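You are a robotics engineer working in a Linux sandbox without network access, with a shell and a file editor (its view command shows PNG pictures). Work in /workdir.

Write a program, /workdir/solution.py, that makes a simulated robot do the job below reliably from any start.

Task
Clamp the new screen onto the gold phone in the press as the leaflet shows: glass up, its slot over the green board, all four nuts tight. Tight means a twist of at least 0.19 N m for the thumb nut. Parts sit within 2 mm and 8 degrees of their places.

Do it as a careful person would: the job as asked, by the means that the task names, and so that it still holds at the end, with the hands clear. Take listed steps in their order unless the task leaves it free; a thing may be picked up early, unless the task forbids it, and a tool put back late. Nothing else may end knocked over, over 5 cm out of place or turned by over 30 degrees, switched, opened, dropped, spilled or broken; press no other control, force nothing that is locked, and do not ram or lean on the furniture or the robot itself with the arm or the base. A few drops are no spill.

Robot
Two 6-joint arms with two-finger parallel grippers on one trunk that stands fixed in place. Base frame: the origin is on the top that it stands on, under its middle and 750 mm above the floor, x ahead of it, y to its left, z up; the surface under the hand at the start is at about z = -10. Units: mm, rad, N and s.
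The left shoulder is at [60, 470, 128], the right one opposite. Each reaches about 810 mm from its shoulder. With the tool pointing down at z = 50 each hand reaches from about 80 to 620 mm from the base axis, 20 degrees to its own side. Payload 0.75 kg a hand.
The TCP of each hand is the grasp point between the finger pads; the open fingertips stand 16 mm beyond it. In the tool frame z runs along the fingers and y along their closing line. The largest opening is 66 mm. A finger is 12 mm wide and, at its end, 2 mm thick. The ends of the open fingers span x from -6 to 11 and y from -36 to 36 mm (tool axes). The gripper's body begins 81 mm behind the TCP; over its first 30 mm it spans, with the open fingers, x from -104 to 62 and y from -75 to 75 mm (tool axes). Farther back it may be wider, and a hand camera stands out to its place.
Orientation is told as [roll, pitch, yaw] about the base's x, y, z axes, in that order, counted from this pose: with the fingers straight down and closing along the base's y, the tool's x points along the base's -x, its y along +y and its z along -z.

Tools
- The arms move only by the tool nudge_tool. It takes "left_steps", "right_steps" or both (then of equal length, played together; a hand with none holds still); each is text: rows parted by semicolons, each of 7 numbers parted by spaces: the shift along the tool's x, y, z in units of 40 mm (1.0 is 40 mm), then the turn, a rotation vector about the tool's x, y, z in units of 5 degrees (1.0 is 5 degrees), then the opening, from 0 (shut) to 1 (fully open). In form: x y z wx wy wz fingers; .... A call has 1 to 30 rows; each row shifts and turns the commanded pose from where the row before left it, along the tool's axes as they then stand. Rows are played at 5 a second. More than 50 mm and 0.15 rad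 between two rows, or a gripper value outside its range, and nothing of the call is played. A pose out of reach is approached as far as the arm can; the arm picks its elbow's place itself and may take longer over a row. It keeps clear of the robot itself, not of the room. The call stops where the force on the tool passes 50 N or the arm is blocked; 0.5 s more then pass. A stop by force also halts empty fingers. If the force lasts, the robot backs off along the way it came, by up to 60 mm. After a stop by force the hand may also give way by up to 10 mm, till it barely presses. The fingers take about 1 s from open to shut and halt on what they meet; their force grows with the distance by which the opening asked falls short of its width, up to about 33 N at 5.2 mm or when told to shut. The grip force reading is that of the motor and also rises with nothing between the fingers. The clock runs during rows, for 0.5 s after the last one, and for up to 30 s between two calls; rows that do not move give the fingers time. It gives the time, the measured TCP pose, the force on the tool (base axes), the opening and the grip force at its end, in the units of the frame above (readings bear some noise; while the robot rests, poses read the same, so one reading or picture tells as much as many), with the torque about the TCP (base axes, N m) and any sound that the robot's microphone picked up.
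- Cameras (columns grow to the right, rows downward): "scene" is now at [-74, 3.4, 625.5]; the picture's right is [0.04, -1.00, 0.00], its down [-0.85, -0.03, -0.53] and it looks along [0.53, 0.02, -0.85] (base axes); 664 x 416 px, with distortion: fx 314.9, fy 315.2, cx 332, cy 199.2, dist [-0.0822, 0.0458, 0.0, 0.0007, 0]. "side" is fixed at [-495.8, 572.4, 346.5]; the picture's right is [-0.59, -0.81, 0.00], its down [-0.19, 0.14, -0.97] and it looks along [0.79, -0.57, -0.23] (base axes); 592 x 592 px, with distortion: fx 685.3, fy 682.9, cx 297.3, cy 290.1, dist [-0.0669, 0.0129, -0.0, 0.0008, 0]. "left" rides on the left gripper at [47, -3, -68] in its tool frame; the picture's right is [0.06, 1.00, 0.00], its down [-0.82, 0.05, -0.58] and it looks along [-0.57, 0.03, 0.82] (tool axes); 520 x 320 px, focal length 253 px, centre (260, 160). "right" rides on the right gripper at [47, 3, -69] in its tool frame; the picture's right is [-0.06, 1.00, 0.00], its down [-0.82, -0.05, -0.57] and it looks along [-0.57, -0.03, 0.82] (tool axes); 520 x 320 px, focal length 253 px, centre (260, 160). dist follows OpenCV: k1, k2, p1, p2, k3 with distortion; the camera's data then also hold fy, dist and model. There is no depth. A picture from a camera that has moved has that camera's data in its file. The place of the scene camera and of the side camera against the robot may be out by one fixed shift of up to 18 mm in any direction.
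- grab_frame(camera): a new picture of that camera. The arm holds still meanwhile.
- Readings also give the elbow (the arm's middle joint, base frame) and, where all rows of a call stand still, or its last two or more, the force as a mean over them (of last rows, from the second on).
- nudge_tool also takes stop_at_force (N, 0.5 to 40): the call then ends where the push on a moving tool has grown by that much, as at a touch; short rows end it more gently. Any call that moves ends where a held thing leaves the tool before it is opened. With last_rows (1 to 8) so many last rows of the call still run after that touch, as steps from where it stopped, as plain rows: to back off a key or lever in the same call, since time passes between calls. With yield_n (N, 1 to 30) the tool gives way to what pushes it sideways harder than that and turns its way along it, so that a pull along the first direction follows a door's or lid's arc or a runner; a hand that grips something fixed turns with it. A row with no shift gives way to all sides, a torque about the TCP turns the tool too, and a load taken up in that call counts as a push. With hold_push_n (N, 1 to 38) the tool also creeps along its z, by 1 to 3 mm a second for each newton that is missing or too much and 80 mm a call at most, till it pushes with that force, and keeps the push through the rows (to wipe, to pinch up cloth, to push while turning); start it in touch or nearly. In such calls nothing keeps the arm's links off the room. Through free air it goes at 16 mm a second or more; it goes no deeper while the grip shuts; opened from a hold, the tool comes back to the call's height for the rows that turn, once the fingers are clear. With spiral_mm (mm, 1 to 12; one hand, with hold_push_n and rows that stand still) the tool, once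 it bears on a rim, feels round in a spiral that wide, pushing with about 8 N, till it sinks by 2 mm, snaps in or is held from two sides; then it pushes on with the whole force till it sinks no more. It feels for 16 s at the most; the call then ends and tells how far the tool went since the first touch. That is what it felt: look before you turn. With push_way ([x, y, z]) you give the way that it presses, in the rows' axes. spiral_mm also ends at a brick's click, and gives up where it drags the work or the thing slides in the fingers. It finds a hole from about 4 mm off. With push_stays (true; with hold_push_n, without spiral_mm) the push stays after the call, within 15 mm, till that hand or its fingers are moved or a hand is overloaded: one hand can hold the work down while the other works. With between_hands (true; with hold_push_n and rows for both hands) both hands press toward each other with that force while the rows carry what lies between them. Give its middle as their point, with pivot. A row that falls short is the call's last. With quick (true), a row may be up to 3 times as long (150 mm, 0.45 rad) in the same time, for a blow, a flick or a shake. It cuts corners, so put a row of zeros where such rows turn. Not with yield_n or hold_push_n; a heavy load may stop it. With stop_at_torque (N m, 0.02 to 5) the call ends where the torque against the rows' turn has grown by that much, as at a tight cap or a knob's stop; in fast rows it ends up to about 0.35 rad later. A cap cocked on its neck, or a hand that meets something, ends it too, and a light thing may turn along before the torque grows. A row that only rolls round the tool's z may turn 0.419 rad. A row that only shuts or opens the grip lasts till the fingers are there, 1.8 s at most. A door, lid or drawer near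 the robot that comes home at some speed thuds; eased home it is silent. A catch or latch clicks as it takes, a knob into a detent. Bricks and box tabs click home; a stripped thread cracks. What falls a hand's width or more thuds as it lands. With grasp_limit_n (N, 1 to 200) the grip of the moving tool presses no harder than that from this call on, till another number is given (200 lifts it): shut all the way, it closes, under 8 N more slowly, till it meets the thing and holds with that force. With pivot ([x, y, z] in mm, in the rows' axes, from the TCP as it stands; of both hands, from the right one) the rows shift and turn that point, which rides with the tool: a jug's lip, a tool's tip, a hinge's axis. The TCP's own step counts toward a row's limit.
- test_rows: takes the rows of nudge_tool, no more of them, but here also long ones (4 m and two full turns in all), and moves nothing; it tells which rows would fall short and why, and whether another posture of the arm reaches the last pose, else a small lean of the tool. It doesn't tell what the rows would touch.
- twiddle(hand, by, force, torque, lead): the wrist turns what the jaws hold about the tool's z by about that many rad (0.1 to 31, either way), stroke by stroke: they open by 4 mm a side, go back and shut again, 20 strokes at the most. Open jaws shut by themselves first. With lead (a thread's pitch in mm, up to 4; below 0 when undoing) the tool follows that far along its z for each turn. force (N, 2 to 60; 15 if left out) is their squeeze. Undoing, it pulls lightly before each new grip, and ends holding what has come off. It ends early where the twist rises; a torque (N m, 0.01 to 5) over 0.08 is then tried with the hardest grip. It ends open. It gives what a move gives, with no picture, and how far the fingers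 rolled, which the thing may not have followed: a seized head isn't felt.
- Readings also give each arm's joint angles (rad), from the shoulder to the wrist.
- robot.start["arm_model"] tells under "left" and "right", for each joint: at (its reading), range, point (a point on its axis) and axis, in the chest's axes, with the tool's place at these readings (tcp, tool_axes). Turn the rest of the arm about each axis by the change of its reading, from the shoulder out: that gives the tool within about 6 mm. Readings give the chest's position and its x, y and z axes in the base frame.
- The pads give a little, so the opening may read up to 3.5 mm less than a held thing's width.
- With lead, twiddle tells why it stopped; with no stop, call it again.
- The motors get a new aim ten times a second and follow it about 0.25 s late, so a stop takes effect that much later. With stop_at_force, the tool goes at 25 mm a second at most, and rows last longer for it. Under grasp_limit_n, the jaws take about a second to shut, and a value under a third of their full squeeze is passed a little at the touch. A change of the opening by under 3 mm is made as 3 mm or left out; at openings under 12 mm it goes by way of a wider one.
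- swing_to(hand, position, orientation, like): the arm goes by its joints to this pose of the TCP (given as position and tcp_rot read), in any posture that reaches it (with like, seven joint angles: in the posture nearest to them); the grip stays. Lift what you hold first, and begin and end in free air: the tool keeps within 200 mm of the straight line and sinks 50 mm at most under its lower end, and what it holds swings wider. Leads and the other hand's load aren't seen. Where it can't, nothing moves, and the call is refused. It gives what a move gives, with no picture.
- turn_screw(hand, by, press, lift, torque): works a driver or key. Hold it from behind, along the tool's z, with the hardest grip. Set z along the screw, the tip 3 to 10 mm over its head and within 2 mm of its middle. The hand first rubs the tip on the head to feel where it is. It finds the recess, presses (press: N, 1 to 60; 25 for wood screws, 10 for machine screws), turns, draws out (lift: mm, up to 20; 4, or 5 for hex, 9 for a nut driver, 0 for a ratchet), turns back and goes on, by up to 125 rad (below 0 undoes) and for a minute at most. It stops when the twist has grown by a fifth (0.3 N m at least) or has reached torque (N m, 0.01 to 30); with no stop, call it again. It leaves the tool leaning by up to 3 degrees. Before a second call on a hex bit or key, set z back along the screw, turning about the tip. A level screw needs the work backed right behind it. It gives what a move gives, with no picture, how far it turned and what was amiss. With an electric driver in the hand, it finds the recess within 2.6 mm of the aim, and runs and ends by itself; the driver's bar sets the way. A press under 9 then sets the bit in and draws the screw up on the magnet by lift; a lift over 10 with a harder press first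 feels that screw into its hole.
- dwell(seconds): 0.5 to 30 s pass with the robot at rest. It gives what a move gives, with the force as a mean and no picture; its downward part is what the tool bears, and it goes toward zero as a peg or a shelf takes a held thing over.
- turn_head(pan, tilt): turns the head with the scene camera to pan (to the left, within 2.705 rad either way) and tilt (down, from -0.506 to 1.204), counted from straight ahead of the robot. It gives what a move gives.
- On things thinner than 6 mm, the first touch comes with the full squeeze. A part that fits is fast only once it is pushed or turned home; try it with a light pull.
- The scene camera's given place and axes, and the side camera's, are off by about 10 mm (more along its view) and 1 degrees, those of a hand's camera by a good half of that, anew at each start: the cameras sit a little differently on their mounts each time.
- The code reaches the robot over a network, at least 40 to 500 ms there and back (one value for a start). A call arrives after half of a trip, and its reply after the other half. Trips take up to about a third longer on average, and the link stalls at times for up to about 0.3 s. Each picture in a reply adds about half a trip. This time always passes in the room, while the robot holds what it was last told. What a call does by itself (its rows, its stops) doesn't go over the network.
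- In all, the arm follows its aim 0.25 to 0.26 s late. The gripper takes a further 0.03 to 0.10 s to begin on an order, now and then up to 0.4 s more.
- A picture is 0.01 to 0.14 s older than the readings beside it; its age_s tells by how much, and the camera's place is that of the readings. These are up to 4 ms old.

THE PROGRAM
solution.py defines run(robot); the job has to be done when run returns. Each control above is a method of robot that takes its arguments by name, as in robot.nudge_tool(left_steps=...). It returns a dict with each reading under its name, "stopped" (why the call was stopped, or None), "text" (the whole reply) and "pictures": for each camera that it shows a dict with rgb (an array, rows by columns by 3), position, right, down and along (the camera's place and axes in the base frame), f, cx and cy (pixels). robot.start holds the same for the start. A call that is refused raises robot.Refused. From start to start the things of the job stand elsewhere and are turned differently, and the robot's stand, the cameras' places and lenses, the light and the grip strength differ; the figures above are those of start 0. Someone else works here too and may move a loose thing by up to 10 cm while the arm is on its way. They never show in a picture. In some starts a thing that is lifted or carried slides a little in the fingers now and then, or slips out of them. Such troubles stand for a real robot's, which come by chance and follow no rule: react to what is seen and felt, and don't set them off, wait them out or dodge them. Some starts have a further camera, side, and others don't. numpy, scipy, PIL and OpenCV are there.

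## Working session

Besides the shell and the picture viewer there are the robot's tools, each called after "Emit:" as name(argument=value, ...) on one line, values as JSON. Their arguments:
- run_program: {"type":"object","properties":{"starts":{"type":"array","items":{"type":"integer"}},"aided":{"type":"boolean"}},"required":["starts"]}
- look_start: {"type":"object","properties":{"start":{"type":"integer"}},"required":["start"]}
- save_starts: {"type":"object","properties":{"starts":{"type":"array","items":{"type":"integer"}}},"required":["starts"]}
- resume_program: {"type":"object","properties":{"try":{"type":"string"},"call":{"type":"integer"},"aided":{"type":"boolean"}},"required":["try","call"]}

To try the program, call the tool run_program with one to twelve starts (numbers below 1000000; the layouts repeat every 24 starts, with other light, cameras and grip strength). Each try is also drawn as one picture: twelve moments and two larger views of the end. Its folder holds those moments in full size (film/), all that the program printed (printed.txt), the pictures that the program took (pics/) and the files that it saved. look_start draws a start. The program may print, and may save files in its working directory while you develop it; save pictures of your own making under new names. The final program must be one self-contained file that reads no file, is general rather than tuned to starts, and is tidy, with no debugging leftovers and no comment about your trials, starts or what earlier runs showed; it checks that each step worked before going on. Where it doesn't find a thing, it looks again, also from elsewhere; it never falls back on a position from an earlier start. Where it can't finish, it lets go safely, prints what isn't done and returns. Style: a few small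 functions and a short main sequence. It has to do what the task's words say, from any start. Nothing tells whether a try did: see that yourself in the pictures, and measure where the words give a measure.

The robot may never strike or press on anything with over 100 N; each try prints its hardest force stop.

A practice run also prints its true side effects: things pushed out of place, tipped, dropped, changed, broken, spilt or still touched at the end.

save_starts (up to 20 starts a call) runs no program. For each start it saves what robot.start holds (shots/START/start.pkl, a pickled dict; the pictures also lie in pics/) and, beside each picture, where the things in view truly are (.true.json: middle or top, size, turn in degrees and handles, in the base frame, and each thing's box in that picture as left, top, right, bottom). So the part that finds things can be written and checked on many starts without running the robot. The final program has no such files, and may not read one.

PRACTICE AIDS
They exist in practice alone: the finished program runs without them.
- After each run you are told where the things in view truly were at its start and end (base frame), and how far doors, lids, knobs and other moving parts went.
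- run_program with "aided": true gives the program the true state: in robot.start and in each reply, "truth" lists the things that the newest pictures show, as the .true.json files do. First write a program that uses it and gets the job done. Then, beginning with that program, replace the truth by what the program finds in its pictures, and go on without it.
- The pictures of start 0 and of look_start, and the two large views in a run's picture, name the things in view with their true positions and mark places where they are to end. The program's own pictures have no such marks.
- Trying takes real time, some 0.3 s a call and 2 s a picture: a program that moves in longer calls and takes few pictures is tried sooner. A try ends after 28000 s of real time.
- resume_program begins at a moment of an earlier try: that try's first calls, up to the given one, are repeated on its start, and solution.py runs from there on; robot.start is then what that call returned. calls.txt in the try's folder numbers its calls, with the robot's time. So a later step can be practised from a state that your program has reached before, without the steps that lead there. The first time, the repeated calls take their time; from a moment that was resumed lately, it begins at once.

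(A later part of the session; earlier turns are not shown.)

```bash
cd /workdir && cat src/g_nuts.py src/h_job.py
```

```text
# ---------------------------------------------------------------- turning the nuts

ROLL = 2.69
AXIS = (-0.7, 0, 0)
SNUG_HEIGHT, TIGHT_HEIGHT = DECK + 47.5, DECK + 44.5
TIGHT = {1: 0.34, 2: 0.3, 8: 0.23}  # the mean of so many rough readings, in N m, that shows a nut to be tight
HOLDS = np.vstack([block((-78, 78), (-46, -24, 24, 46), DECK + 10), block(0, (-50, 50), DECK + 10)])


def sweep(nut):
    """The space that a hand needs to turn this nut."""
    tiers = [(50, 0, 50), (88, 50, 85), (128, 85, 165), (80, 165, 300)]
    return [solid(nut.frame, (-reach, -reach, low), (reach, reach, high), reach) for reach, low, high in tiers]


def hold_down(bench, arm, nuts):
    """Keeps the light press from turning, by a push on its deck clear of the next nuts, if there is room."""
    if bench.holder is arm and gaps(apply(arm.hand, hand_cloud(0)), sweep(nuts[0])).min() > -8:
        return True
    let_up(bench)
    choices = product(apply(bench.press.frame, HOLDS * bench.scale), (0.4, 0.65, 0.85, 1),
                      ring(0, 0, 0, 1, 12), np.arange(8) * pi / 4)
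    hands = [pose(place, tilt * axis) @ level((0, 0, 0), yaw) for place, tilt, axis, yaw in choices]
    solids = bench.solids() + [thing.solid() for thing in bench.placed() if thing.kind in STACK]
    hand = next((hand for count in range(min(len(nuts), 3), 0, -1)
                 for cost, hand in ranked(bench, arm, hands, 0, sum(map(sweep, nuts[:count]), solids), CARRY)
                 if cost < 7 or count == 1), None)
    if hand is None:
        return False
    arm.opening = 0
    carry(bench, arm, hand)
    arm.move(raised(hand, 25))
    bench.holder, bench.active = arm, None
    arm.push(raised(hand, -10))
    arm.play([arm.joints + arm.lead] * 8, hold_push_n=12, push_stays=True,
             push_way=(-(arm.hand @ inv(TIPS))[2, :3]).tolist())
    if arm.support < 7 or abs(arm.hand[2, 3] - bench.table - DECK) > 7:
        raise Trouble("the hand does not bear on the press")
    return True


def let_up(bench):
    arm, bench.holder = bench.holder, None
    if arm:
        bench.use(arm)
        arm.move(raised(arm.hand, 70))


class Spanner:
    """An open hand that is lowered round a nut, with the wrist's axis along its stud."""

    def __init__(self, bench, arm, nut):
        self.arm, self.nut, self.height = arm, nut, bench.table + TIGHT_HEIGHT * bench.scale
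        target = level(nut.frame[:3, 3], bearing(arm.outward(nut.frame)))
        blocked = [roll for roll in np.linspace(-ROLL, ROLL, 55)
                   if gaps(apply(target @ level((0, 0, 0), roll), GRIPPER), bench.own_body()).min() < 18]
        self.first = min([ROLL] + [roll for roll in blocked if roll > 0.5])
        self.last = max([-ROLL] + [roll for roll in blocked if roll < -0.5])
        arm.opening = opening_for(nut)
        carry(bench, arm, target)
        arm.move(raised(target, 22))
        if not nut.refit(arm.look(), 8):
            raise Trouble("a nut is not where it was")
        aim(arm, AXIS, nut.frame[:3, 3], 1.5)
        self.keep_height()

    def keep_height(self):
        if abs(self.arm.hand[2, 3] - self.height) > 2.5:
            self.arm.move(at_height(self.arm.hand, self.height))
            self.arm.ease()

    def regrip(self, point, force):
        """Takes the nut at this point of the hand's frame, the wrist wound back; gives the wrist's friction."""
        arm, nut = self.arm, self.nut
        arm.grip(opening_for(nut) + 2)
        self.keep_height()
        arm.turn(arm.roll - self.first)
        backward = arm.torque
        arm.turn(0.1)
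        friction = (arm.torque - backward) / 2
        nut.refit(arm.look(), 4)
        aim(arm, point, nut.frame[:3, 3], 0.8)
        arm.grip(0, grasp_limit_n=force)
        return friction

    def check_grip(self):
        if self.arm.stopped or not holds(self.arm, self.nut):
            raise Trouble("the fingers lost a nut")

    def run_down(self, seat):
        """Spins the nut down to its washer with a light grip, and its seat along with it."""
        arm, nut = self.arm, self.nut
        drop = min(nut.scale, (self.first - self.last - 0.1) / 5)
        while seat[2, 3] > SNUG_HEIGHT * nut.scale:
            friction = self.regrip(AXIS, 8)
            arm.turn(5 * drop)
            self.check_grip()
            nut.frame = raised(nut.frame, -drop)
            seat[2, 3] = seat[2, 3] - drop if arm.torque - friction < 0.15 else TIGHT_HEIGHT * nut.scale

    def tighten(self):
        """Turns the nut in ever shorter steps till it is tight; gives the angle that this took."""
        arm, twists, turned = self.arm, [0] * max(TIGHT), 0
        for _ in range(12):
            friction, step = self.regrip(PADS, 200), 0.2
            held = apply(arm.hand, PADS)
            while arm.roll > self.last + 0.6 and norm(apply(arm.hand, PADS) - held) < 3:
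                arm.swivel(PADS, step)
                self.check_grip()
                twists.append(arm.torque - friction)
                turned += step
                if any(np.mean(twists[-count:]) > enough for count, enough in TIGHT.items()):
                    return turned
                step = np.clip(3 * (TIGHT[2] - twists[-1]), 0.14, 0.8)
        raise Trouble("a nut does not get tight")


def turn_next_nut(bench):
    """Turns a nut with one hand while the other holds the press.

    All nuts come down before any is tightened, so that the bars stay level. One nut's pull can
    slacken another, so after a nut has turned far the others are tried again.
    """
    def arms(seat):
        return sorted(bench.arms, key=lambda arm: norm(arm.outward(bench.press.frame @ seat)))

    seats = [seat for part, seat in bench.fitted if part == "nut"]
    seats.sort(key=lambda seat: (arms(seat)[0] is not bench.active, apart(bench.press.frame @ seat, bench.active.hand)))
    high = [seat for seat in seats if seat[2, 3] > SNUG_HEIGHT * bench.scale]
    seat, *later = high or [seat for seat in seats if all(seat is not other for other in bench.tight)]
    for arm, other in (arms(seat), arms(seat)[::-1]):
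        nuts = [Thing("nut", bench.scale, bench.press.frame @ each)
                for each in (seat, *later) if each is seat or arms(each)[0] is arm]
        if hold_down(bench, other, nuts):
            break
    else:
        raise Trouble("there is no room to hold the press")
    spanner = Spanner(bench, arm, nuts[0])
    if high:
        spanner.run_down(seat)
    else:
        bench.tight = bench.tight * int(spanner.tighten() < 1) + [seat]
    arm.grip(opening_for(nuts[0]))
    arm.move(above(bench, arm, arm.hand))


# ---------------------------------------------------------------- the job

def free_seats(bench, part):
    """The poses on the press that are open to a part; the screen's slot goes over the phone's board."""
    if part == "screen":
        return np.array([raised(dict(bench.fitted)["phone"], 8 * bench.scale)])
    return np.array([variant for seat in bench.vacant(part) for variant in variants(part, seat)])


def install(bench):
    """Takes the next part to the press, by way of a free place on the table if no single grasp will do."""
    if not bench.missing("peg") and bench.missing("bar") == COUNTS["bar"]:
        bench.take_stock("peg")  # the pegs sit loosely, and any touch may have thrown one out
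    part = next(filter(bench.missing, SEATS))
    seats = free_seats(bench, part)
    for _ in range(5):
        goals = bench.press.frame @ seats
        move = next_move(bench, bench.find(part), goals)
        if not pick(bench, move):
            continue
        if move.goals is goals:
            return fit_in(bench, seats)
        if not set_down(bench, move.goals):
            break
    raise Trouble("the %s cannot be brought to the press" % part)


def let_go(bench):
    """Lays down what a hand holds, and takes both hands clear of the work."""
    if bench.load and bench.load.arm.width > 3:
        kind = "toppled peg" if bench.load.part == "peg" and bench.load.grip[2, 2] < 0.8 else bench.load.part
        any(set_down(bench, variants(spot.part, spot.upright())) for spot in free_spots(bench, kind))
    bench.load = None
    if bench.active:
        bench.active.grip(bench.active.width + 12)
        bench.active.move(above(bench, bench.active, bench.active.hand))
    let_up(bench)


def advance(bench):
    """Does the next step; after a mishap it looks over the press anew and tries again."""
    for attempt in range(8):
        try:
            if attempt:
                let_go(bench)
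                bench.take_stock("peg" if bench.missing("bar") == COUNTS["bar"] else "nut")
            return install(bench) if any(map(bench.missing, SEATS)) else turn_next_nut(bench)
        except (Trouble, bench.robot.Refused) as trouble:
            print("Setback: %s." % trouble)
    raise Trouble("a step failed again and again")


def clamp(bench):
    for _ in range(60):
        advance(bench)
        if len(bench.tight) == COUNTS["nut"]:
            let_go(bench)
            return bench.take_stock("peg")
    raise Trouble("the work keeps coming undone")


def report(bench):
    left = ["a %s is not in its place" % part for part in filter(bench.missing, SEATS)]
    left += ["the nuts are not all tight"] * (len(bench.tight) < COUNTS["nut"])
    print("Not done: %s." % "; ".join(left) if left else "The screen is clamped and all four nuts are tight.")


def run(robot):
    try:
        bench = Bench(robot)
    except (Trouble, robot.Refused) as trouble:
        return print("Nothing is done, since %s." % trouble)
    try:
        clamp(bench)
    except (Trouble, robot.Refused) as trouble:
        print("Stopping, since %s." % trouble)
    with suppress(Trouble, robot.Refused):
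        let_go(bench)
        bench.use(None)
    report(bench)
```

```bash
cd /workdir && cat src/b_find.py src/c_calib.py
```

```text
# ---------------------------------------------------------------- finding things

def scaled(kind, scale):
    return lambda eye: outline(kind, eye / scale) * np.r_[np.ones(3) * scale, np.ones(7)]


def seeds(view, kind, floor, step):
    """Places whose colour in the view suits this kind of thing; floor gives their heights."""
    x, y = np.mgrid[-60:660:step, -680:480:step]
    places = np.stack(np.broadcast_arrays(x, y, floor(x, y)), -1)
    spots = view.pixels(places + (0, 0, 20 if kind == "peg" else 8))
    seen = (view.read(view.free, spots) > 0.99) & (norm(places - view.eye, axis=-1) < 1.6 * view.eye[2])
    if not seen.any():
        return places[seen]
    red, green, blue, shine = np.moveaxis(view.read(view.log, spots), -1, 0)
    warmth, wood = red - blue, np.median((red - blue)[seen])
    suits = {"peg": warmth > wood + 0.35, "washer": warmth > wood + 0.1, "pad": warmth < -0.35,
             "toppled peg": (warmth > wood - 0.1) & (shine > 4.95), "bar": red - green > 0.55, "leaflet": x > 350,
             "tray": (warmth > 0.2) & (red > np.median(red[seen]))}.get(kind, abs(warmth) < 0.3)
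    size = {"press": 80, "bar": 10, "peg": 6, "toppled peg": 8, "washer": 18, "nut": 20}.get(kind, 40)
    share = cv2.blur(np.float32(suits & seen), (size // step, size // step))
    return places[share > (0.35 if size < 30 else 0.6)]


def likely_poses(view, kind, scale, floor, step, count):
    """Level poses at which the view may show a kind of thing, best first."""
    places = seeds(view, kind, floor, step)
    if kind in ROUNDS:
        eye, yaws = np.array([200, 0, 330]), bearing((view.eye - places).T)
    else:
        turns = {"leaflet": np.arange(-0.6, 0.6, 0.04), "toppled peg": np.arange(0, 2 * pi, 0.2)}.get(
            kind, np.arange(0, 2 * pi if kind in ("phone", "screen") else pi, step / 60))
        eye, yaws = np.array([0, 0, 2000]), np.tile(turns, len(places))
        places = np.repeat(places, len(turns), axis=0)
    return distinct(view.match(scaled(kind, scale), eye, places, yaws, 0.8 * step), count)


def distinct(matches, count):
    """The poses of the best matches that lie apart from each other."""
    found = []
    for frame, score in matches:
        if score > 0.25 and len(found) < count and all(apart(frame, other) > 12 for other in found):
            found.append(frame)
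    return found


def contrast(view, shape, frame):
    return view.match(shape, apply(inv(frame), view.eye), frame[None, :3, 3], bearing(frame[:, :1]), 2)[0][1]


def sight_press(view, table):
    """The press in a view whose camera's pose and the kit's scale are only roughly known."""
    fits = []
    for scale in (0.8, 0.88, 0.96, 1.05, 1.15):
        shape = scaled("press", scale)
        for guess in likely_poses(view, "press", scale, lambda x, y: table, 10, 2):
            frame, share, _ = view.fit(shape, guess, spread(15, 15, 20, 0.06, 0.06, 0.1), 12)
            if share > 0.6 and contrast(view, shape, frame) > 0.25:
                fits.append((share, frame, scale))
    if not fits:
        raise Trouble("the press is not in view")
    return max(fits, key=lambda fit: fit[0])[1:]


# ---------------------------------------------------------------- calibration

PRESS_VIEWS = [(185, 80, 0), (135, 90, 0), (125, 50, 1.2), (140, 130, 0.9), (230, 170, 0),
               (140, 130, -0.9), (125, 50, -1.2), (125, 25, 0)]
CLEAR = 135


def park(arm, table):
    arm.travel(level((300, 400 * arm.side, table + 190)), table + CLEAR)


def measure_mount(arm):
    """Finds where the camera sits from the fingers' outline in its pictures."""
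    shifts = np.mgrid[-18:19:1.5, -18:19:1.5, -24:25:3].reshape(3, -1).T
    fits = []
    for opening in (30, 48, FULL_OPENING):
        arm.grip(opening)
        view = View(arm.snap(), arm.mount)
        fingers = lambda eye: finger_edges(arm.width)
        guess = view.match(fingers, view.eye, shifts, np.zeros(len(shifts)), 1)[0][0]
        frame, share, _ = view.fit(fingers, guess, spread(3, 3, 3, 0.004, 0.004, 0.004), 1.5, arm.mount)
        if share > 0.7:
            fits.append(twist(inv(frame)))
    if not fits:
        raise Trouble("the %s camera does not show the fingers clearly" % arm.name)
    shift = np.median(fits, axis=0)
    arm.mount = pose(shift[:3], shift[3:]) @ arm.mount


class Calibration:
    """Fits the joints' zeros, the cameras' mounts, the press's pose and the kit's scale to sightings."""

    def __init__(self, arms, press):
        self.arms, self.mounts, self.sightings = arms, [arm.mount for arm in arms], []
        self.prior = np.r_[np.zeros(24), press[:3, 3], bearing(press[:, 0]), 1]
        self.leeway = np.r_[np.tile([0.04] * 6 + [0.5] * 3 + [0.004] * 3, 2), 20, 20, 6, 0.05, 0.06]
        self.state = self.prior
        self.take(self.state)

    def take(self, state):
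        for arm, mount, values in zip(self.arms, self.mounts, state[:24].reshape(2, 12)):
            arm.offsets, arm.mount = values[:6], mount @ pose(values[6:9], values[9:])
        self.press, self.scale = level(state[24:27], state[27]), state[28]

    def errors(self, state):
        """Where each sighting puts the press, as a twist from where it is taken to be."""
        self.take(state)
        return np.array([twist(inv(self.press) @ arm.forward(joints + arm.offsets)[0] @ arm.mount
                               @ sized(seen, self.scale)) for arm, joints, seen in self.sightings])

    def add(self, arm, view):
        scale, doubt = self.scale, spread(10, 10, 10, 0.04, 0.04, 0.04)
        frame, share, _ = view.fit(scaled("press", scale), self.press, doubt, 9)
        if share < 0.7:
            frame, scale = sight_press(view, self.press[2, 3])
        if frame[:3, 0] @ self.press[:3, 0] < 0:
            frame = frame @ level((0, 0, 0), pi)
        seen = inv(view.camera) @ view.fit(scaled("press", scale), frame, 4 * doubt, 2)[0]
        self.sightings.append((arm, arm.joints, sized(seen, 1 / scale)))
        self.state = least_squares(self.misfit, self.state, x_scale=self.leeway, max_nfev=8).x
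        self.take(self.state)

    def circle(self, arm):
        """Looks at the press from all the sides that an arm reaches; gives the number of sightings."""
        for height, back, swing in PRESS_VIEWS:
            target = arm.viewpoint(self.press[:3, 3], height, back, swing)
            if arm.reaches(target):
                arm.move(target)
                with suppress(Trouble):
                    self.add(arm, arm.look())
        park(arm, self.press[2, 3])
        return sum(sighting[0] is arm for sighting in self.sightings)

    def misfit(self, state):
        errors = self.errors(state) / (0.3, 0.3, 0.5, 0.003, 0.003, 0.002)
        return np.r_[errors.ravel(), (state - self.prior) / self.leeway]


def scene_view(robot, pan=0.0, tilt=1.0):
    robot.turn_head(pan=pan, tilt=tilt)
    picture = robot.grab_frame(camera="scene")["pictures"]["scene"]
    return View(picture, camera_of(picture))


def calibrate(robot, arms):
    """Sights the press with both hands' cameras, again if the sightings do not agree."""
    for pan in (0, -0.3, 0.3):
        with suppress(Trouble):
            view = scene_view(robot, pan)
            frame = sight_press(view, -5)[0]
            way = frame[:3, 3] - view.eye
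            fit = Calibration(arms, level(view.eye + way * (-5 - view.eye[2]) / way[2], bearing(frame[:, 0])))
            if min(fit.circle(arm) for arm in arms) >= 4 and abs(fit.errors(fit.state)[:, :3]).max() < 2:
                return fit
            fit.take(fit.prior)
    raise Trouble("the press was not found")
```

```bash
cd /workdir && cat src/d_world.py
```

```text
# ---------------------------------------------------------------- the bench

SEATS = {"peg": [level((x, y, DECK - 9)) for x, y in HOLES],
         **{part: [level((0, 0, DECK + height))] for part, height in STACK.items()},
         "bar": [level((x, 0, DECK + 28.6), pi / 2) for x in (31, -31)],
         "washer": [level((x, y, DECK + 38.8)) for x, y in STUDS],
         "nut": [level((x, y, DECK + 53)) for x, y in STUDS]}
COUNTS = {"phone": 1, "screen": 1, "pad": 1, "bar": 2, "tray": 1, "plate": 1, "nut": 4, "peg": 6, "washer": 4}
LEAST = {"peg": 0.7, "toppled peg": 0.25}
SWEEP = {"right": [(390, -430, 0), (190, -570, -0.6), (230, -450, 0), (390, -250, 0), (230, -250, 0),
                   (30, -200, -0.4), (60, -200, 1.5), (110, -50, 0), (250, -50, 0), (390, -50, 0)],
         "left": [(390, 310, 0), (230, 310, 0), (70, 300, -0.3), (60, 250, -1.5), (110, 130, 0),
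                  (250, 130, 0), (390, 130, 0)]}


class Thing:
    """A thing's pose, and the doubt about it."""

    def __init__(self, kind, scale, frame):
        self.kind, self.scale, self.frame, self.quality, self.surveyed = kind, scale, frame, 1, False
        self.part, self.shape, self.body = kind.split()[-1], scaled(kind, scale), body(kind) * scale
        self.forget()

    def forget(self):
        self.frame = level(self.frame[:3, 3], 0 if self.kind in ROUNDS else bearing(self.frame[:, 0]))
        height, slant = {"peg": (4, 0.003), "toppled peg": (2.5, 0.08)}.get(self.kind, (1.5, 0.003))
        self.doubt = spread(4, 4, height, 0.003, slant, 0.06)

    def refit(self, view, slop):
        """Moves the pose to where a view shows the thing, if it does; gives the share of edges met."""
        doubt = self.doubt + spread(0.3, 0.3, 0.3, 0.002, 0.002, 0.003)
        frame, share, doubt = view.fit(self.shape, self.frame, doubt, slop)
        if share < 0.55:
            return 0
        self.frame, self.doubt = frame, doubt
        return share

    def rate(self, view, slop):
        """Refits the thing, and tells how well the view bears it out."""
        return self.refit(view, slop) * contrast(view, self.shape, self.frame)

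    def shown(self, view):
        return (view.read(view.free, view.pixels(self.points())) > 0.99).mean()

    def points(self):
        return apply(self.frame, self.body)

    def upright(self):
        """The pose of the part itself, which is the thing's own unless it has toppled."""
        return self.frame if self.kind == self.part else self.frame @ sized(TOPPLED, self.scale)

    def solid(self, margin=0):
        low, high = (self.body.min(0) - margin) * (1, 1, 0), self.body.max(0) + margin
        return solid(self.frame, low, high, high[0] if self.kind in ROUNDS else 0)

    def overlaps(self, other):
        """Whether two sightings claim the same place; a peg may well be on top of a washer."""
        if {self.part, other.part} == {"peg", "washer"}:
            return False
        middle = np.array([(*self.frame[:2, 3], other.frame[2, 3])])
        return gaps(middle, [other.solid()])[0] < (10 if self.part == other.part == "peg" else 4)


def solid(frame, low, high, rounding=0.0):
    """An obstacle: a box between two corners in a frame, its upright edges rounded."""
    half = np.subtract(high, low) / 2 - (rounding, rounding, 0)
    return inv(frame @ pose(np.add(low, high) / 2)), half, rounding


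def post(frame, x, y, radius, height):
    return solid(frame, (x - radius, y - radius, 0), (x + radius, y + radius, height), radius)


def gaps(points, solids):
    """How near a cloud of points comes to each of these obstacles."""
    frames, halves, roundings = (np.array(column) for column in zip(*solids))
    x, y, z = np.moveaxis(abs(frames[:, :3, :3] @ points.T + frames[:, :3, 3:]) - halves[..., None], 1, 0)
    return np.maximum(np.hypot(np.maximum(x, 0), np.maximum(y, 0)) - roundings[:, None], z).min(1)


class Bench:
    """The robot, and what it knows of the press and of the loose things around it."""

    def __init__(self, robot):
        self.robot, self.arms = robot, [Arm(robot, "right"), Arm(robot, "left")]
        for arm in self.arms:
            park(arm, -5)
            measure_mount(arm)
        fit = calibrate(robot, self.arms)
        self.scale, self.table, self.press = fit.scale, fit.press[2, 3], Thing("press", fit.scale, fit.press)
        self.active = self.holder = self.load = None
        self.seen, self.fitted, self.cradle, self.doubted, self.tight = [], [], [], [], []
        self.press.shape = self.assembly
        self.leaflet, self.corner = self.find_leaflet(), self.find_corner(self.arms[0])

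    def find_leaflet(self):
        view = scene_view(self.robot)
        frame = view.fit(self.press.shape, self.press.frame,
                         spread(10, 10, 14, 0.015, 0.015, 0.015), 25, view.camera)[0]
        view.camera = self.press.frame @ inv(frame) @ view.camera
        for guess in likely_poses(view, "leaflet", self.scale, self.floor, 12, 3):
            leaflet = Thing("leaflet", self.scale, guess)
            if leaflet.refit(view, 12):
                return leaflet
        raise Trouble("the leaflet is not in view")

    def find_corner(self, arm):
        """The table's far right corner, where two walls meet."""
        arm.move(level((300, -380, self.table + 230), -0.5))
        view, shape = arm.look(), scaled("corner", 1)
        x, y, yaws = block(range(560, 900, 12), range(-950, -450, 12), np.linspace(-0.3, 0.3, 25)).T
        guess = view.match(shape, np.array([0, 0, 2000]), np.c_[x, y, self.floor(x, y)], yaws, 12)[0][0]
        return view.fit(shape, guess, spread(10, 10, 0.1, 0.001, 0.001, 0.05), 15)[0]

    def assembly(self, eye):
        """The edges that an eye in the press's frame sees of it, and of the bars and washers on it."""
        rows = scaled("press", self.scale)(eye)
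        for thing in (Thing(kind, self.scale, seat) for kind, seat in self.fitted):
            rows = rows[~hidden(rows[:, :3], thing.points(), eye)]
            if thing.kind in ("bar", "washer"):
                colour, count = (RED, 50) if thing.kind == "bar" else (YELLOW, 14)
                rows = np.vstack([rows, edges(silhouette(thing.points(), eye), colour, count)])
        return rows

    def see_press(self, view):
        """Takes the press's pose from a view, if it shows it near where it was."""
        return self.press.refit(view, 5)

    def find_press(self):
        """Looks for the press from above, in case it has been moved; gives the view that shows it."""
        old = self.press.frame
        arm = min((arm for arm in self.arms if not (self.load and self.load.arm is arm)),
                  key=lambda arm: norm(arm.outward(old)))
        shifts = block(range(-130, 131, 5), range(-130, 131, 5), np.linspace(-0.8, 0.8, 27))
        places, yaws = old[:3, 3] + shifts * (1, 1, 0), bearing(old[:, 0]) + shifts[:, 2]
        self.use(arm)
        arm.opening = FULL_OPENING
        for swing in (0, 0.8, -0.8):
            arm.travel(arm.viewpoint(old[:3, 3], 200, 50, swing), self.table + CLEAR)
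            view = arm.look()
            guesses = [old, *distinct(view.match(self.assembly, apply(inv(old), view.eye), places, yaws, 4), 4)]
            self.press.forget()
            frames = [view.fit(self.assembly, guess, self.press.doubt, 5)[0] for guess in guesses]
            self.press.frame = max(frames, key=lambda frame: contrast(view, self.assembly, frame))
            if self.see_press(view) > 0.6:
                return view
        self.press.frame = old
        raise Trouble("the press was not found again")

    def seated(self, view, part, seat):
        """Whether a view shows a part on this seat of the press."""
        thing = Thing(part, self.scale, self.press.frame @ seat)
        thing.doubt[2, 2] = 0.1 if part == "peg" else 2
        return thing.refit(view, 5) and norm((thing.frame - self.press.frame @ seat)[:3, 3]) < 4

    def present(self, view, part, seat):
        """Whether a seat has its peg or nut. Of one that was put there, the colour of its top is proof enough."""
        top = ring(0, 0, 34, 3.5) if part == "peg" else ring(0, 0, 13, 9)
        top = apply(self.press.frame @ seat, self.scale * top)
        taller = self.studs() + [thing.points() for thing in self.placed() if thing.kind in ("bar", "washer", "nut")]
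        shown = view.read(view.without(taller * (part == "peg")).free, view.pixels(top)) > 0.99
        gold = view.read(view.log, view.pixels(top)) @ GOLD
        likely = shown.sum() < 8 or (np.median(gold[shown]) > 0.25) == (part == "peg")
        return self.seated(view, part, seat) or self.taken(part, seat) and likely and not self.missing("phone")

    def take_stock(self, part):
        """Looks at the press anew: where it is, which pegs or nuts it has, and what lies on and around it."""
        view = self.find_press()
        seats = [seat for kind, seat in self.fitted if kind == part] + self.vacant(part)
        found = [(part, seat) for seat in seats if self.present(view, part, seat)]
        self.fitted = sorted(found + [entry for entry in self.fitted if entry[0] != part],
                             key=lambda entry: entry[1][2, 3])
        self.update(view)

    def use(self, arm):
        """Clears the table's middle of the other arm."""
        if self.active not in (None, arm):
            park(self.active, self.table)
        self.active = arm

    def placed(self):
        return [Thing(kind, self.scale, self.press.frame @ seat) for kind, seat in self.fitted]

    def taken(self, part, seat):
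        return any(kind == part and apart(seat, other) < 1 for kind, other in self.fitted)

    def vacant(self, part):
        seats = (sized(seat, self.scale) for seat in SEATS[part])
        return [seat for seat in seats if not self.taken(part, seat)]

    def missing(self, part):
        return COUNTS[part] - sum(kind == part for kind, _ in self.fitted)

    def loose(self, wanted=None):
        """The best sightings that agree with each other and with the number of parts in the kit."""
        chosen = []
        for part in COUNTS:
            rivals = [thing for thing in self.seen if thing.part == part]
            room = len(chosen) + self.missing(part)
            for thing in sorted(rivals, key=lambda rival: -rival.quality):
                if len(chosen) < room and not any(map(thing.overlaps, chosen)):
                    chosen.append(thing)
        return [thing for thing in chosen if wanted in (None, thing.part)]

    def studs(self):
        """The studs' upper ends, which stand taller than the pegs."""
        return [apply(self.press.frame, self.scale * np.vstack([ring(x, y, z, 4) for z in (DECK + 27, STUD_TOP)]))
                for x, y in STUDS]

    def own_body(self):
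        """The robot's mast and the feet of its arms."""
        table = level((0, 0, self.table))
        found = [post(table, 0, 0, 64, 15), post(table, 0, 0, 50, 105), post(table, 0, 0, 32, 600)]
        for y in (-470, 470):
            found += [solid(np.eye(4), (-167, y - 110, -30), (167, y + 110, 0)),
                      post(np.eye(4), 60, y, 100, 18), post(np.eye(4), 60, y, 70, 160)]
        return found

    def fixtures(self):
        size = self.scale
        walls = [solid(self.corner, (-900, -300, 0), (0, 20, 700)), solid(self.corner, (-15, 0, 0), (300, 1500, 700))]
        leaflet = solid(self.leaflet.frame @ SLOPE, (0, -222 * size, -150), (330, 222 * size, 3))
        studs = [post(self.press.frame, x * size, y * size, 4.3, STUD_TOP * size) for x, y in STUDS]
        return [leaflet, self.press.solid(), *studs, *walls, *self.own_body(), *map(Thing.solid, self.cradle)]

    def room(self, points):
        return gaps(points, self.fixtures()).min()

    def solids(self, without=None):
        """All obstacles. A nut that only rests on its stud gets a wide berth."""
        placed = [thing.solid(6 * (thing.kind == "nut")) for thing in self.placed()
                  if thing.kind not in STACK or self.missing("peg")]
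        return self.fixtures() + placed + [thing.solid() for thing in self.loose() if thing is not without]

    def floor(self, x, y):
        """The height of the table, the screen's cradle, the press or its stack at these places."""
        heights = np.full(x.shape, self.table)
        for thing in [*self.cradle, self.press] + [thing for thing in self.placed() if thing.kind in STACK]:
            local = apply(inv(thing.frame), np.stack([x, y, heights], -1))
            heights[(abs(local) < thing.body.max(0))[..., :2].all(-1)] = thing.points()[:, 2].max()
        return heights

    def merit(self, view, thing):
        """How far to trust a sighting. Much looks like a toppled peg from aside, or on other ground than wood."""
        quality = thing.rate(view, 5 if thing.kind in SLABS else 2)
        if thing.kind == "toppled peg":
            warmth = view.log @ (1, 0, -1, 0)
            around = view.read(warmth, view.pixels(apply(thing.frame, oblong(50, 28, 0, 14))))
            on_wood = np.mean(around > np.percentile(warmth[view.free > 0], 75) - 0.3)
            quality -= 0.25 * (1 - on_wood) * (not thing.overlaps(self.press))
            quality -= 0.25 * apart(thing.frame, view.camera) / view.eye[2]
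        return quality * (self.room(thing.points().mean(0)[None]) > 0)

    def sightings(self, view, kind):
        lift = SLABS["cradle"][2] * (kind == "screen" and not self.cradle)
        taken = [thing for thing in self.placed() if thing.kind in kind]
        guesses = likely_poses(view, kind, self.scale, lambda x, y: self.floor(x, y) + lift,
                               *((5, 3) if kind in SLABS else (2, 8)))
        if kind == "toppled peg":
            guesses += [guess @ level((1, 0, 0), pi) for guess in guesses]
        for thing in (Thing(kind, self.scale, guess) for guess in guesses):
            quality = self.merit(view, thing)
            if quality > LEAST.get(kind, 0.35) and not any(map(thing.overlaps, taken)):
                thing.quality = quality - 0.1 * sum(old.kind == kind and thing.overlaps(old) for old in self.doubted)
                yield thing

    def update(self, view):
        """Takes in what a view shows of the loose things, and drops those that are gone."""
        self.leaflet.forget()
        self.leaflet.refit(view, 15)
        view = view.without([self.leaflet.points(), *self.studs()])
        for kind in [part for part in COUNTS if self.missing(part)] + ["toppled peg"] * bool(self.missing("peg")):
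            fresh = list(self.sightings(view, kind))
            for thing in [thing for thing in self.seen if thing.kind == kind]:
                again = max((new for new in fresh if apart(thing.frame, new.frame) < 12),
                            key=lambda new: new.quality, default=None)
                fresh = [new for new in fresh if apart(thing.frame, new.frame) >= 12]
                plain = thing.shown(view) > 0.9 and apart(thing.frame, view.camera) < 0.7 * view.eye[2]
                if again and again.quality > thing.quality - 0.1:
                    thing.frame, thing.doubt, thing.quality = again.frame, again.doubt, again.quality
                elif plain and not again and Thing(kind, self.scale, thing.frame).rate(view, 4) < 0.3:
                    self.seen.remove(thing)
            self.seen += fresh

    def doubt(self, thing):
        """Drops a sighting that led nowhere; others at its place count for less from now on."""
        self.seen = [other for other in self.seen if other is not thing]
        self.doubted.append(thing)

    def take(self, thing):
        """Notes that a thing has left its place; the screen leaves its cradle there."""
        self.seen = [other for other in self.seen if not other.overlaps(thing)]
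        if thing.kind == "screen" and not self.cradle:
            self.cradle = [Thing("cradle", self.scale, at_height(thing.frame, self.table))]

    def survey(self):
        """Looks over the whole table, from those stations that are clear of the walls."""
        self.seen = []
        for arm in self.arms:
            self.use(arm)
            arm.grip(FULL_OPENING)
            for x, y, yaw in SWEEP[arm.name]:
                station = arm.within_reach(level((x, y, self.table + 210), yaw) @ pose(turn=(0, 0.15, 0)))
                if self.room(apply(station, GRIPPER)) > 5:
                    arm.travel(station, self.table + CLEAR)
                    self.update(arm.look())
        for thing in self.loose():
            thing.surveyed = True

    def find(self, part):
        """The loose parts of a kind. A poor sighting counts only if the whole table offers no better one."""
        if not self.loose(part) or any(thing.quality < 0.7 and not thing.surveyed for thing in self.loose(part)):
            self.survey()
        if not self.loose(part):
            raise Trouble("no loose %s is in view" % part)
        return self.loose(part)
```

```bash
cd /workdir && cat src/e_plan.py x_dev.py dev mk tt ed.py
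```

```text
# ---------------------------------------------------------------- choosing how to move a part

WIDTHS = {"peg": 11.6, "washer": 20, "nut": 26, **{kind: size[1] for kind, size in SLABS.items()}}
PITCHES = [0, -0.15, -0.3, 0.3, -0.45, 0.45, -0.6, 0.6, -0.72, 0.72]
OVER_PEGS, OVER_STUDS = 45, 82
Move = namedtuple("Move", "cost arm thing style pick goals")


def hand_cloud(opening):
    fingers = [finger_corners(opening, side, up) for side in (1, -1) for up in range(0, 66, 8)]
    middles = [(corners[:2] + corners[:1:-1]) / 2 for corners in fingers]
    return np.vstack([GRIPPER, *fingers, *middles])


def opening_for(thing):
    return min(WIDTHS[thing.part] * thing.scale + 12, FULL_OPENING)


def variants(part, frame):
    """The poses in which a part looks as it does in this one."""
    count = 24 if part in ROUNDS else 1 if part == "screen" else 2
    return [frame @ level((0, 0, 0), 2 * pi * index / count) for index in range(count)]


def grasps(bench, thing, pitch, shift):
    """The hand's poses at which it takes a thing with its fingers so pitched, and so far off the middle."""
    heights = {"peg": 17 * thing.scale, "toppled peg": 3 - 4 * abs(pitch), "screen": -1.5, "plate": 2, "bar": 3.5}
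    height = max(heights.get(thing.kind, 0), bench.table - thing.frame[2, 3] - 0.5) + 6 * abs(np.sin(pitch))
    middle = thing.frame @ pose((4 if thing.kind == "toppled peg" else shift, 0, height))
    tilt = pose(turn=(0, pitch, 0)) @ pose((2.5 + 3 * np.tan(pitch) * (thing.kind != "peg"), 0, 0))
    return [frame @ tilt for frame in variants("peg" if thing.kind in ROUNDS else "slab", middle)]


def ranked(bench, arm, hands, opening, solids, height):
    """Yields the cost and pose of those hand poses that are clear and in reach, the easiest first."""
    cloud, costed = hand_cloud(opening), []
    for hand in hands:
        over = raised(hand, max(bench.table + height - hand[2, 3], 10))
        span = max(norm(arm.outward(hand)), norm(arm.outward(over)))
        if span < SPAN:
            points = apply(hand, cloud)
            room = np.r_[gaps(points, solids), points[:len(GRIPPER), 2].min() - bench.table]
            roll = wrapped(bearing(np.cross(hand[:3, 1], (0, 0, 1))) - bearing(arm.outward(hand)))
            cost = 8 * np.exp(-room / 3).sum() + 0.25 * abs(roll) + max(0, span - 555) / 20
            cost += 3 * np.arccos(np.clip(hand[2, 2], -1, 1)) + 1.5 * (gaps(arm.sight_line(hand), solids).min() < 5)
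            costed += [(cost, hand, over)] * int(room.min() > 0.5)
    for cost, hand, over in sorted(costed, key=lambda entry: entry[0]):
        near = gaps(apply(hand, cloud), bench.own_body()).min() < 50
        if arm.reaches(hand) and arm.reaches(over) and (not near or arm.allowed(over, raised(hand, -2))):
            yield cost, hand


def ways_to_put(bench, arm, thing, grip, goals):
    solids = bench.solids(without=thing)
    return ranked(bench, arm, [goal @ inv(grip) for goal in goals], opening_for(thing), solids, OVER_STUDS)


def best_move(bench, things, goals):
    """The easiest way to take one of these things to one of these poses with a single grasp."""
    best = Move(np.inf, *[None] * 5)
    for shift, pitch, arm, thing in product((0, 35, -35), PITCHES, bench.arms, things):
        if 3 * abs(pitch) + abs(shift) / 5 < best.cost and (thing.kind in SLABS or not shift):
            hands, solids = grasps(bench, thing, pitch, shift), bench.solids(without=thing)
            picks = ranked(bench, arm, hands, opening_for(thing), solids, OVER_PEGS)
            for cost, pick in islice(picks, 1 if thing.kind in ROUNDS else 2):
                cost += abs(shift) / 5 + 0.3 * (arm is not bench.active) + 4 * (1 - thing.quality)
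                grip = inv(pick) @ thing.upright()
                cost += 4 * max(0, -grip[0, 2]) * (thing.part == "peg")  # leaning to the camera, it hides its pin
                if cost < best.cost:
                    cost += next(ways_to_put(bench, arm, thing, grip, goals), [np.inf])[0]
                if cost < best.cost:
                    best = Move(cost, arm, thing, (pitch, shift), pick, goals)
    return best


def free_spots(bench, kind):
    """Yields a part at empty places of the table, those nearest to the press first."""
    solids = bench.solids()
    places = sorted(block(range(130, 480, 35), range(-350, 280, 35), bench.table),
                    key=lambda place: norm(place - bench.press.frame[:3, 3]))
    for place, yaw in product(places, [0] if kind in ROUNDS else np.arange(8) * pi / 4):
        spot = Thing(kind, bench.scale, level(place, yaw))
        if gaps(np.vstack([spot.points(), (spot.points() + place) / 2]), solids).min() > 28:
            yield spot


def next_move(bench, things, goals):
    """A move to the goal, or else to a place on the table from which the goal is easier to reach."""
    for group in ([thing for thing in things if thing.kind == "toppled peg"], things):
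        best = best_move(bench, group, goals)
        if best.cost < 12:
            return best
    alike = [thing for thing in things if thing.kind == things[0].kind]
    for spot in islice(free_spots(bench, alike[0].kind), 40):
        onward = best_move(bench, [spot], goals).cost
        if onward < 12:
            move = best_move(bench, alike, variants(spot.part, spot.upright()))
            if move.cost + onward + 2 < best.cost:
                return move
    if best.arm is None:
        bench.doubt(things[-1])
        raise Trouble("no grasp takes a %s to its place" % things[0].part)
    return best


import pickle, time, os, sys, traceback
np.set_printoptions(suppress=True,precision=1,linewidth=170)
CFG=dict(stop=99,resume=None,verbose=1,surveyonly=0)
#CFG
TR=open('trace.txt','w'); _print=print; CALLS=[]
def print(*a,quiet=False):
    _print(*a,file=TR,flush=True)
    if not quiet: _print(*([G['robot'].n] if str(a[0]).startswith('Setback') else []),*[str(x).replace('Setback: ','') for x in a])
LOG=[]; T0=time.time(); G={}
class Proxy:
    def __init__(s,r,start=None): s.r=r; s.n=0; s.start=start or r.start; s.Refused=r.Refused
    def __getattr__(s,k):
        def f(**a):
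            s.n+=1; o=getattr(s.r,k)(**a); G.update(clock=o['clock'],reply=o) if o.get('clock') else 0; CALLS.append((s.n,k,a,{x:y for x,y in o.items() if x not in('pictures','truth')}))
            if o.get('stopped'): print('   !! stopped',s.n,o['stopped'][10:90])
            for l in o['text'].split('\n'):
                if l.startswith('heard') or 'out of reach' in l and k!='test_rows': print('   !! note',s.n,l[-75:],quiet='heard' not in l and 'body' not in l)
            if o.get('truth'): G['truth']=o['truth']
            return o
        return f
def err(a,b): return np.r_[(a-b)[:3,3],twist(a@inv(b))[3:]*57.3]
def wrap(owner,name,after=None,before=None):
    old=owner[name] if isinstance(owner,dict) else getattr(owner,name)
    def new(*a,**k):
        if before: before(*a,**k)
        o=old(*a,**k)
        if after: after(o,*a,**k)
        return o
    owner.__setitem__(name,new) if isinstance(owner,dict) else setattr(owner,name,new)
def V(*a):
    print('     ',G['robot'].n,*a,quiet=True)
def _look(v,arm,*a):
    G['views']=G.get('views',0)+1
    v.rec=dict(n=G['robot'].n,arm=arm.name,pic=dict(G['pic'],rgb=cv2.imencode('.jpg',np.uint8(G['pic']['rgb']),[1,97])[1]),hand=arm.hand,mount=arm.mount,width=arm.width,by=sys._getframe(2).f_code.co_name,fits=[]); LOG.append(v.rec)
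wrap(Arm,'snap',lambda o,arm:G.update(pic=o)); wrap(Arm,'look',_look)
def _push(o,arm,*t,**k):
    G.setdefault('moves',[]).append(dict(n=G['robot'].n,arm=arm.name,j0=G['j0'],l0=G['l0'],goal=arm.posture(t[-1]),j=arm.joints,lead=o,err=err(arm.hand,t[-1]),by=sys._getframe(2).f_code.co_name))
    V(sys._getframe(2).f_code.co_name,'z%.1f'%(t[-1][2,3]-G['bench'].table) if 'bench' in G else '',err(arm.hand,t[-1]),'F',np.array(G['reply'][arm.name+'_wrist_force']))
wrap(Arm,'push',_push,lambda arm,*t,**k:G.update(j0=arm.joints,l0=arm.lead))
wrap(Arm,'trim',lambda o,arm,p,s:V('trim',s,'moved',(apply(arm.hand,p)-G['m0'])[:2]),lambda arm,p,s:G.update(m0=apply(arm.hand,p)))
wrap(Arm,'grip',lambda o,arm,*a,**k:V('grip',arm.width,G['reply'][arm.name+'_grasp_force']))
def _refit(o,t,view,*a):
    by=sys._getframe(2).f_code.co_name
    if sys._getframe(3).f_code.co_name not in('merit','update') and t.kind!='leaflet':
        if t.kind!='press': G['last']=t
        V('refit',t.kind,'%.2f'%o,err(t.frame,G['f0']),'z%.1f'%(t.frame[2,3]-G['bench'].table)); view.rec['fits'].append((t.kind,t.frame,o))
wrap(Thing,'refit',_refit,lambda t,*a:G.update(f0=t.frame))
def _lfit(o,l,view,*a): G.setdefault('lf',[]).append(o[1])
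def _llook(o,l):
    G['lf']=G.get('lf') or [9]
    V('load',' '.join('%.2f'%x for x in G['lf']),l.grip[:3,3],'pitch %.1f'%np.degrees(np.arctan2(l.grip[0,2],l.grip[2,2]))); o.rec['fits'].append((l.thing.part,l.frame,max(G['lf'])))
    if l.__dict__.setdefault('g0',l.grip) is not l.grip and norm((l.g0-l.grip)[:3,3])>2 or max(G['lf'])<=.6: print('   slid?',G['robot'].n,l.part,(l.grip-l.g0)[:3,3],'%.2f'%max(G['lf']),quiet=True)
    l.g0=l.grip; G['lf']=[]
wrap(Load,'fit',_lfit); wrap(Load,'look',_llook)
wrap(globals(),'next_move',lambda m,b,t,g:print('  ',G['robot'].n,m.thing.kind,m.thing.frame[:2,3].round(),'q%.2f'%m.thing.quality,m.arm.name,m.style,'cost %.1f'%m.cost,'' if m.goals is g else 'RELAY %s'%m.goals[0][:2,3],quiet=m.goals is g))
def _tr(s,*a):
    f=sys._getframe(1).f_code.co_name
    if f not in('solve','sight_press'): print('   TROUBLE',G['robot'].n,f,quiet=True)
Trouble.__init__=_tr
def dump(b):
    return dict(n=b.robot.n,start={k:v for k,v in b.robot.start.items() if k!='pictures'},arms=[{k:v for k,v in vars(a).items() if k not in('robot','reply')} for a in b.arms],active=b.active and b.arms.index(b.active),holder=b.holder and b.arms.index(b.holder),
        press=b.press.frame,seen=[(t.kind,t.frame,t.quality) for t in b.seen],rest={k:v for k,v in vars(b).items() if k not in('robot','arms','active','press','seen','load','holder','leaflet','doubted','cradle','fitted','tight')}|dict(fitted=[(k,s.copy()) for k,s in b.fitted]),leaflet=b.leaflet.frame,cradle=[c.frame for c in b.cradle])
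def restore(S,robot):
    b=Bench.__new__(Bench); b.tight=[]; b.doubted=[]; b.load=b.holder=None; vars(b).update(S['rest']); b.fitted=list(b.fitted); b.robot=robot; b.arms=[]
    for d in S['arms']:
        a=Arm.__new__(Arm); vars(a).update(d); a.robot=robot; b.arms.append(a)
    b.active=None if S['active'] is None else b.arms[S['active']]; b.press=Thing('press',b.scale,S['press']); b.press.shape=b.assembly; b.cradle=[Thing('cradle',b.scale,F) for F in S.get('cradle',[])]; b.seen=[]; b.leaflet=Thing('leaflet',b.scale,S['leaflet'])
    if S.get('holder') is not None: b.holder=b.arms[S['holder']]
    for k,F,q in S['seen']:
        t=Thing(k,b.scale,F); t.quality=q; t.surveyed=True; b.seen.append(t)
    return b
STATES=[]
class Halt(Exception): pass
def _inst(b):
    G['bench']=b; part=next(filter(b.missing,SEATS),'nuts')
    STATES.append(dump(b))
    if len(b.fitted)>=CFG['stop']: raise Halt
    print('step',len(b.fitted),part,'call',b.robot.n,'t %.0f'%(time.time()-T0),quiet=True)
wrap(globals(),'install',None,_inst); wrap(globals(),'turn_next_nut',None,_inst)
def _conf(o,b,part,seat):
    e=inv(b.press.frame@level(seat[:3,3]))@G['last'].frame; G.setdefault('conf',[]).extend(['%s%.1f'%(part[:2],norm(e[:2,3]))]*int(norm(e[:2,3])>1.2)); V('CONFIRM',part,e[:3,3])
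wrap(globals(),'confirm',_conf)
wrap(Arm,'turn',lambda o,arm,*a,**k:V('turn','%.2f'%a[0],'roll %.2f'%arm.joints[5],'T',arm.torque,'w',arm.width,'z%.1f'%(arm.hand[2,3]-G['bench'].table),arm.hand[:2,3]))
wrap(Arm,'swivel',lambda o,arm,p,a:V('swivel','%.2f'%a,'roll %.2f'%arm.joints[5],'T',arm.torque,'w',arm.width,'z%.1f'%(arm.hand[2,3]-G['bench'].table),apply(arm.hand,p)[:2]))
wrap(Spanner,'tighten',lambda o,*a:(V('TIGHT',o),G.setdefault('conf',[]).append('T%.1f'%o)))
wrap(globals(),'hold_down',lambda o,b,arm,n:V('HOLD',arm.name,arm.hand[:3,3],arm.hand[:3,2],arm.support,'t %.0f'%(time.time()-T0),G['clock']))
wrap(Bench,'survey',lambda o,b:print('survey',b.robot.n,'s %.3f'%b.scale,b.press.frame[:3,3],b.corner[:2,3].round(),'%.1f'%np.degrees(bearing(b.corner[:,0])),' '.join('%s%.2f'%(t.kind[:3],t.quality) for t in b.loose() if t.quality<.8),len(b.loose()),quiet=True),lambda b:G.update(bench=b))
wrap(Bench,'take_stock',lambda o,b,p:len(b.fitted)!=G['nf'] and print('  STOCK',b.robot.n,G['nf'],'->',len(b.fitted)),lambda b,p:G.update(nf=len(b.fitted)))
_run=run
def run(robot):
    G['robot']=robot=Proxy(robot)
    try:
        if CFG['resume']:
            S=[s for s in pickle.load(open(CFG['resume'][0],'rb'))['states'] if s['n']==CFG['resume'][1]][0]
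            robot.n=S['n']; robot.start=S['start']; G['bench']=b=restore(S,robot)
            exec(CFG.get('fix',''))
            globals()['Bench']=lambda r:b
        _run(robot)
    except Halt: pass
    except Exception: print(traceback.format_exc()[-330:]); print(traceback.format_exc(),quiet=True)
    print('end: fitted',len(G['bench'].fitted) if 'bench' in G else None,'call',robot.n,'t %.0f cpu %.0f'%(time.time()-T0,time.process_time()),' '.join(G.get('conf',[])))
    pickle.dump(dict(log=LOG,calls=CALLS,states=STATES,moves=G.get('moves'),scale=G['bench'].scale if 'bench' in G else 1),open('log.pkl','wb'))
#!/bin/bash
# ./dev "stop=3,verbose=2" [extra.py]: solution.py with the development harness
cd /workdir; sed "s|^#CFG|CFG.update($1)|" x_dev.py > /tmp/x_dev.py; ./mk /tmp/x_dev.py $2
#!/bin/bash
# ./mk [extra files]: solution.py = src/*.py + extra
cd /workdir; cat src/*.py "$@" > solution.py; python -c "import ast;ast.parse(open('solution.py').read())" && wc -l solution.py
#!/bin/bash
# ./tt RUN a b : trace lines of calls a..b
awk -v a=$2 -v b=$3 '{n=$1+0; if ($1=="!!") n=$3+0; if ($1=="TROUBLE"||$1=="slid?") n=$2+0; if (n>0) c=n; if (c>=a && c<=b) print}' /workdir/runs/$1/trace.txt | sed 's/  */ /g' | cut -c1-140 | awk '{if ($2=="refit" && $1==l && ++k>2) next; if ($1!=l) k=0; l=$1; print}'
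def sub(p,a,b):
    p=__import__('glob').glob('/workdir/src/'+p+'*')[0] if len(p)==1 else p
    s=open(p).read(); assert s.count(a)==1,(p,a,s.count(a)); open(p,'w').write(s.replace(a,b))
def between(p,a,b,new):
    p=__import__('glob').glob('/workdir/src/'+p+'*')[0] if len(p)==1 else p
    s=open(p).read(); i=s.index(a); j=s.index(b,i+1) if b else len(s); open(p,'w').write(s[:i]+new+s[j:])
```

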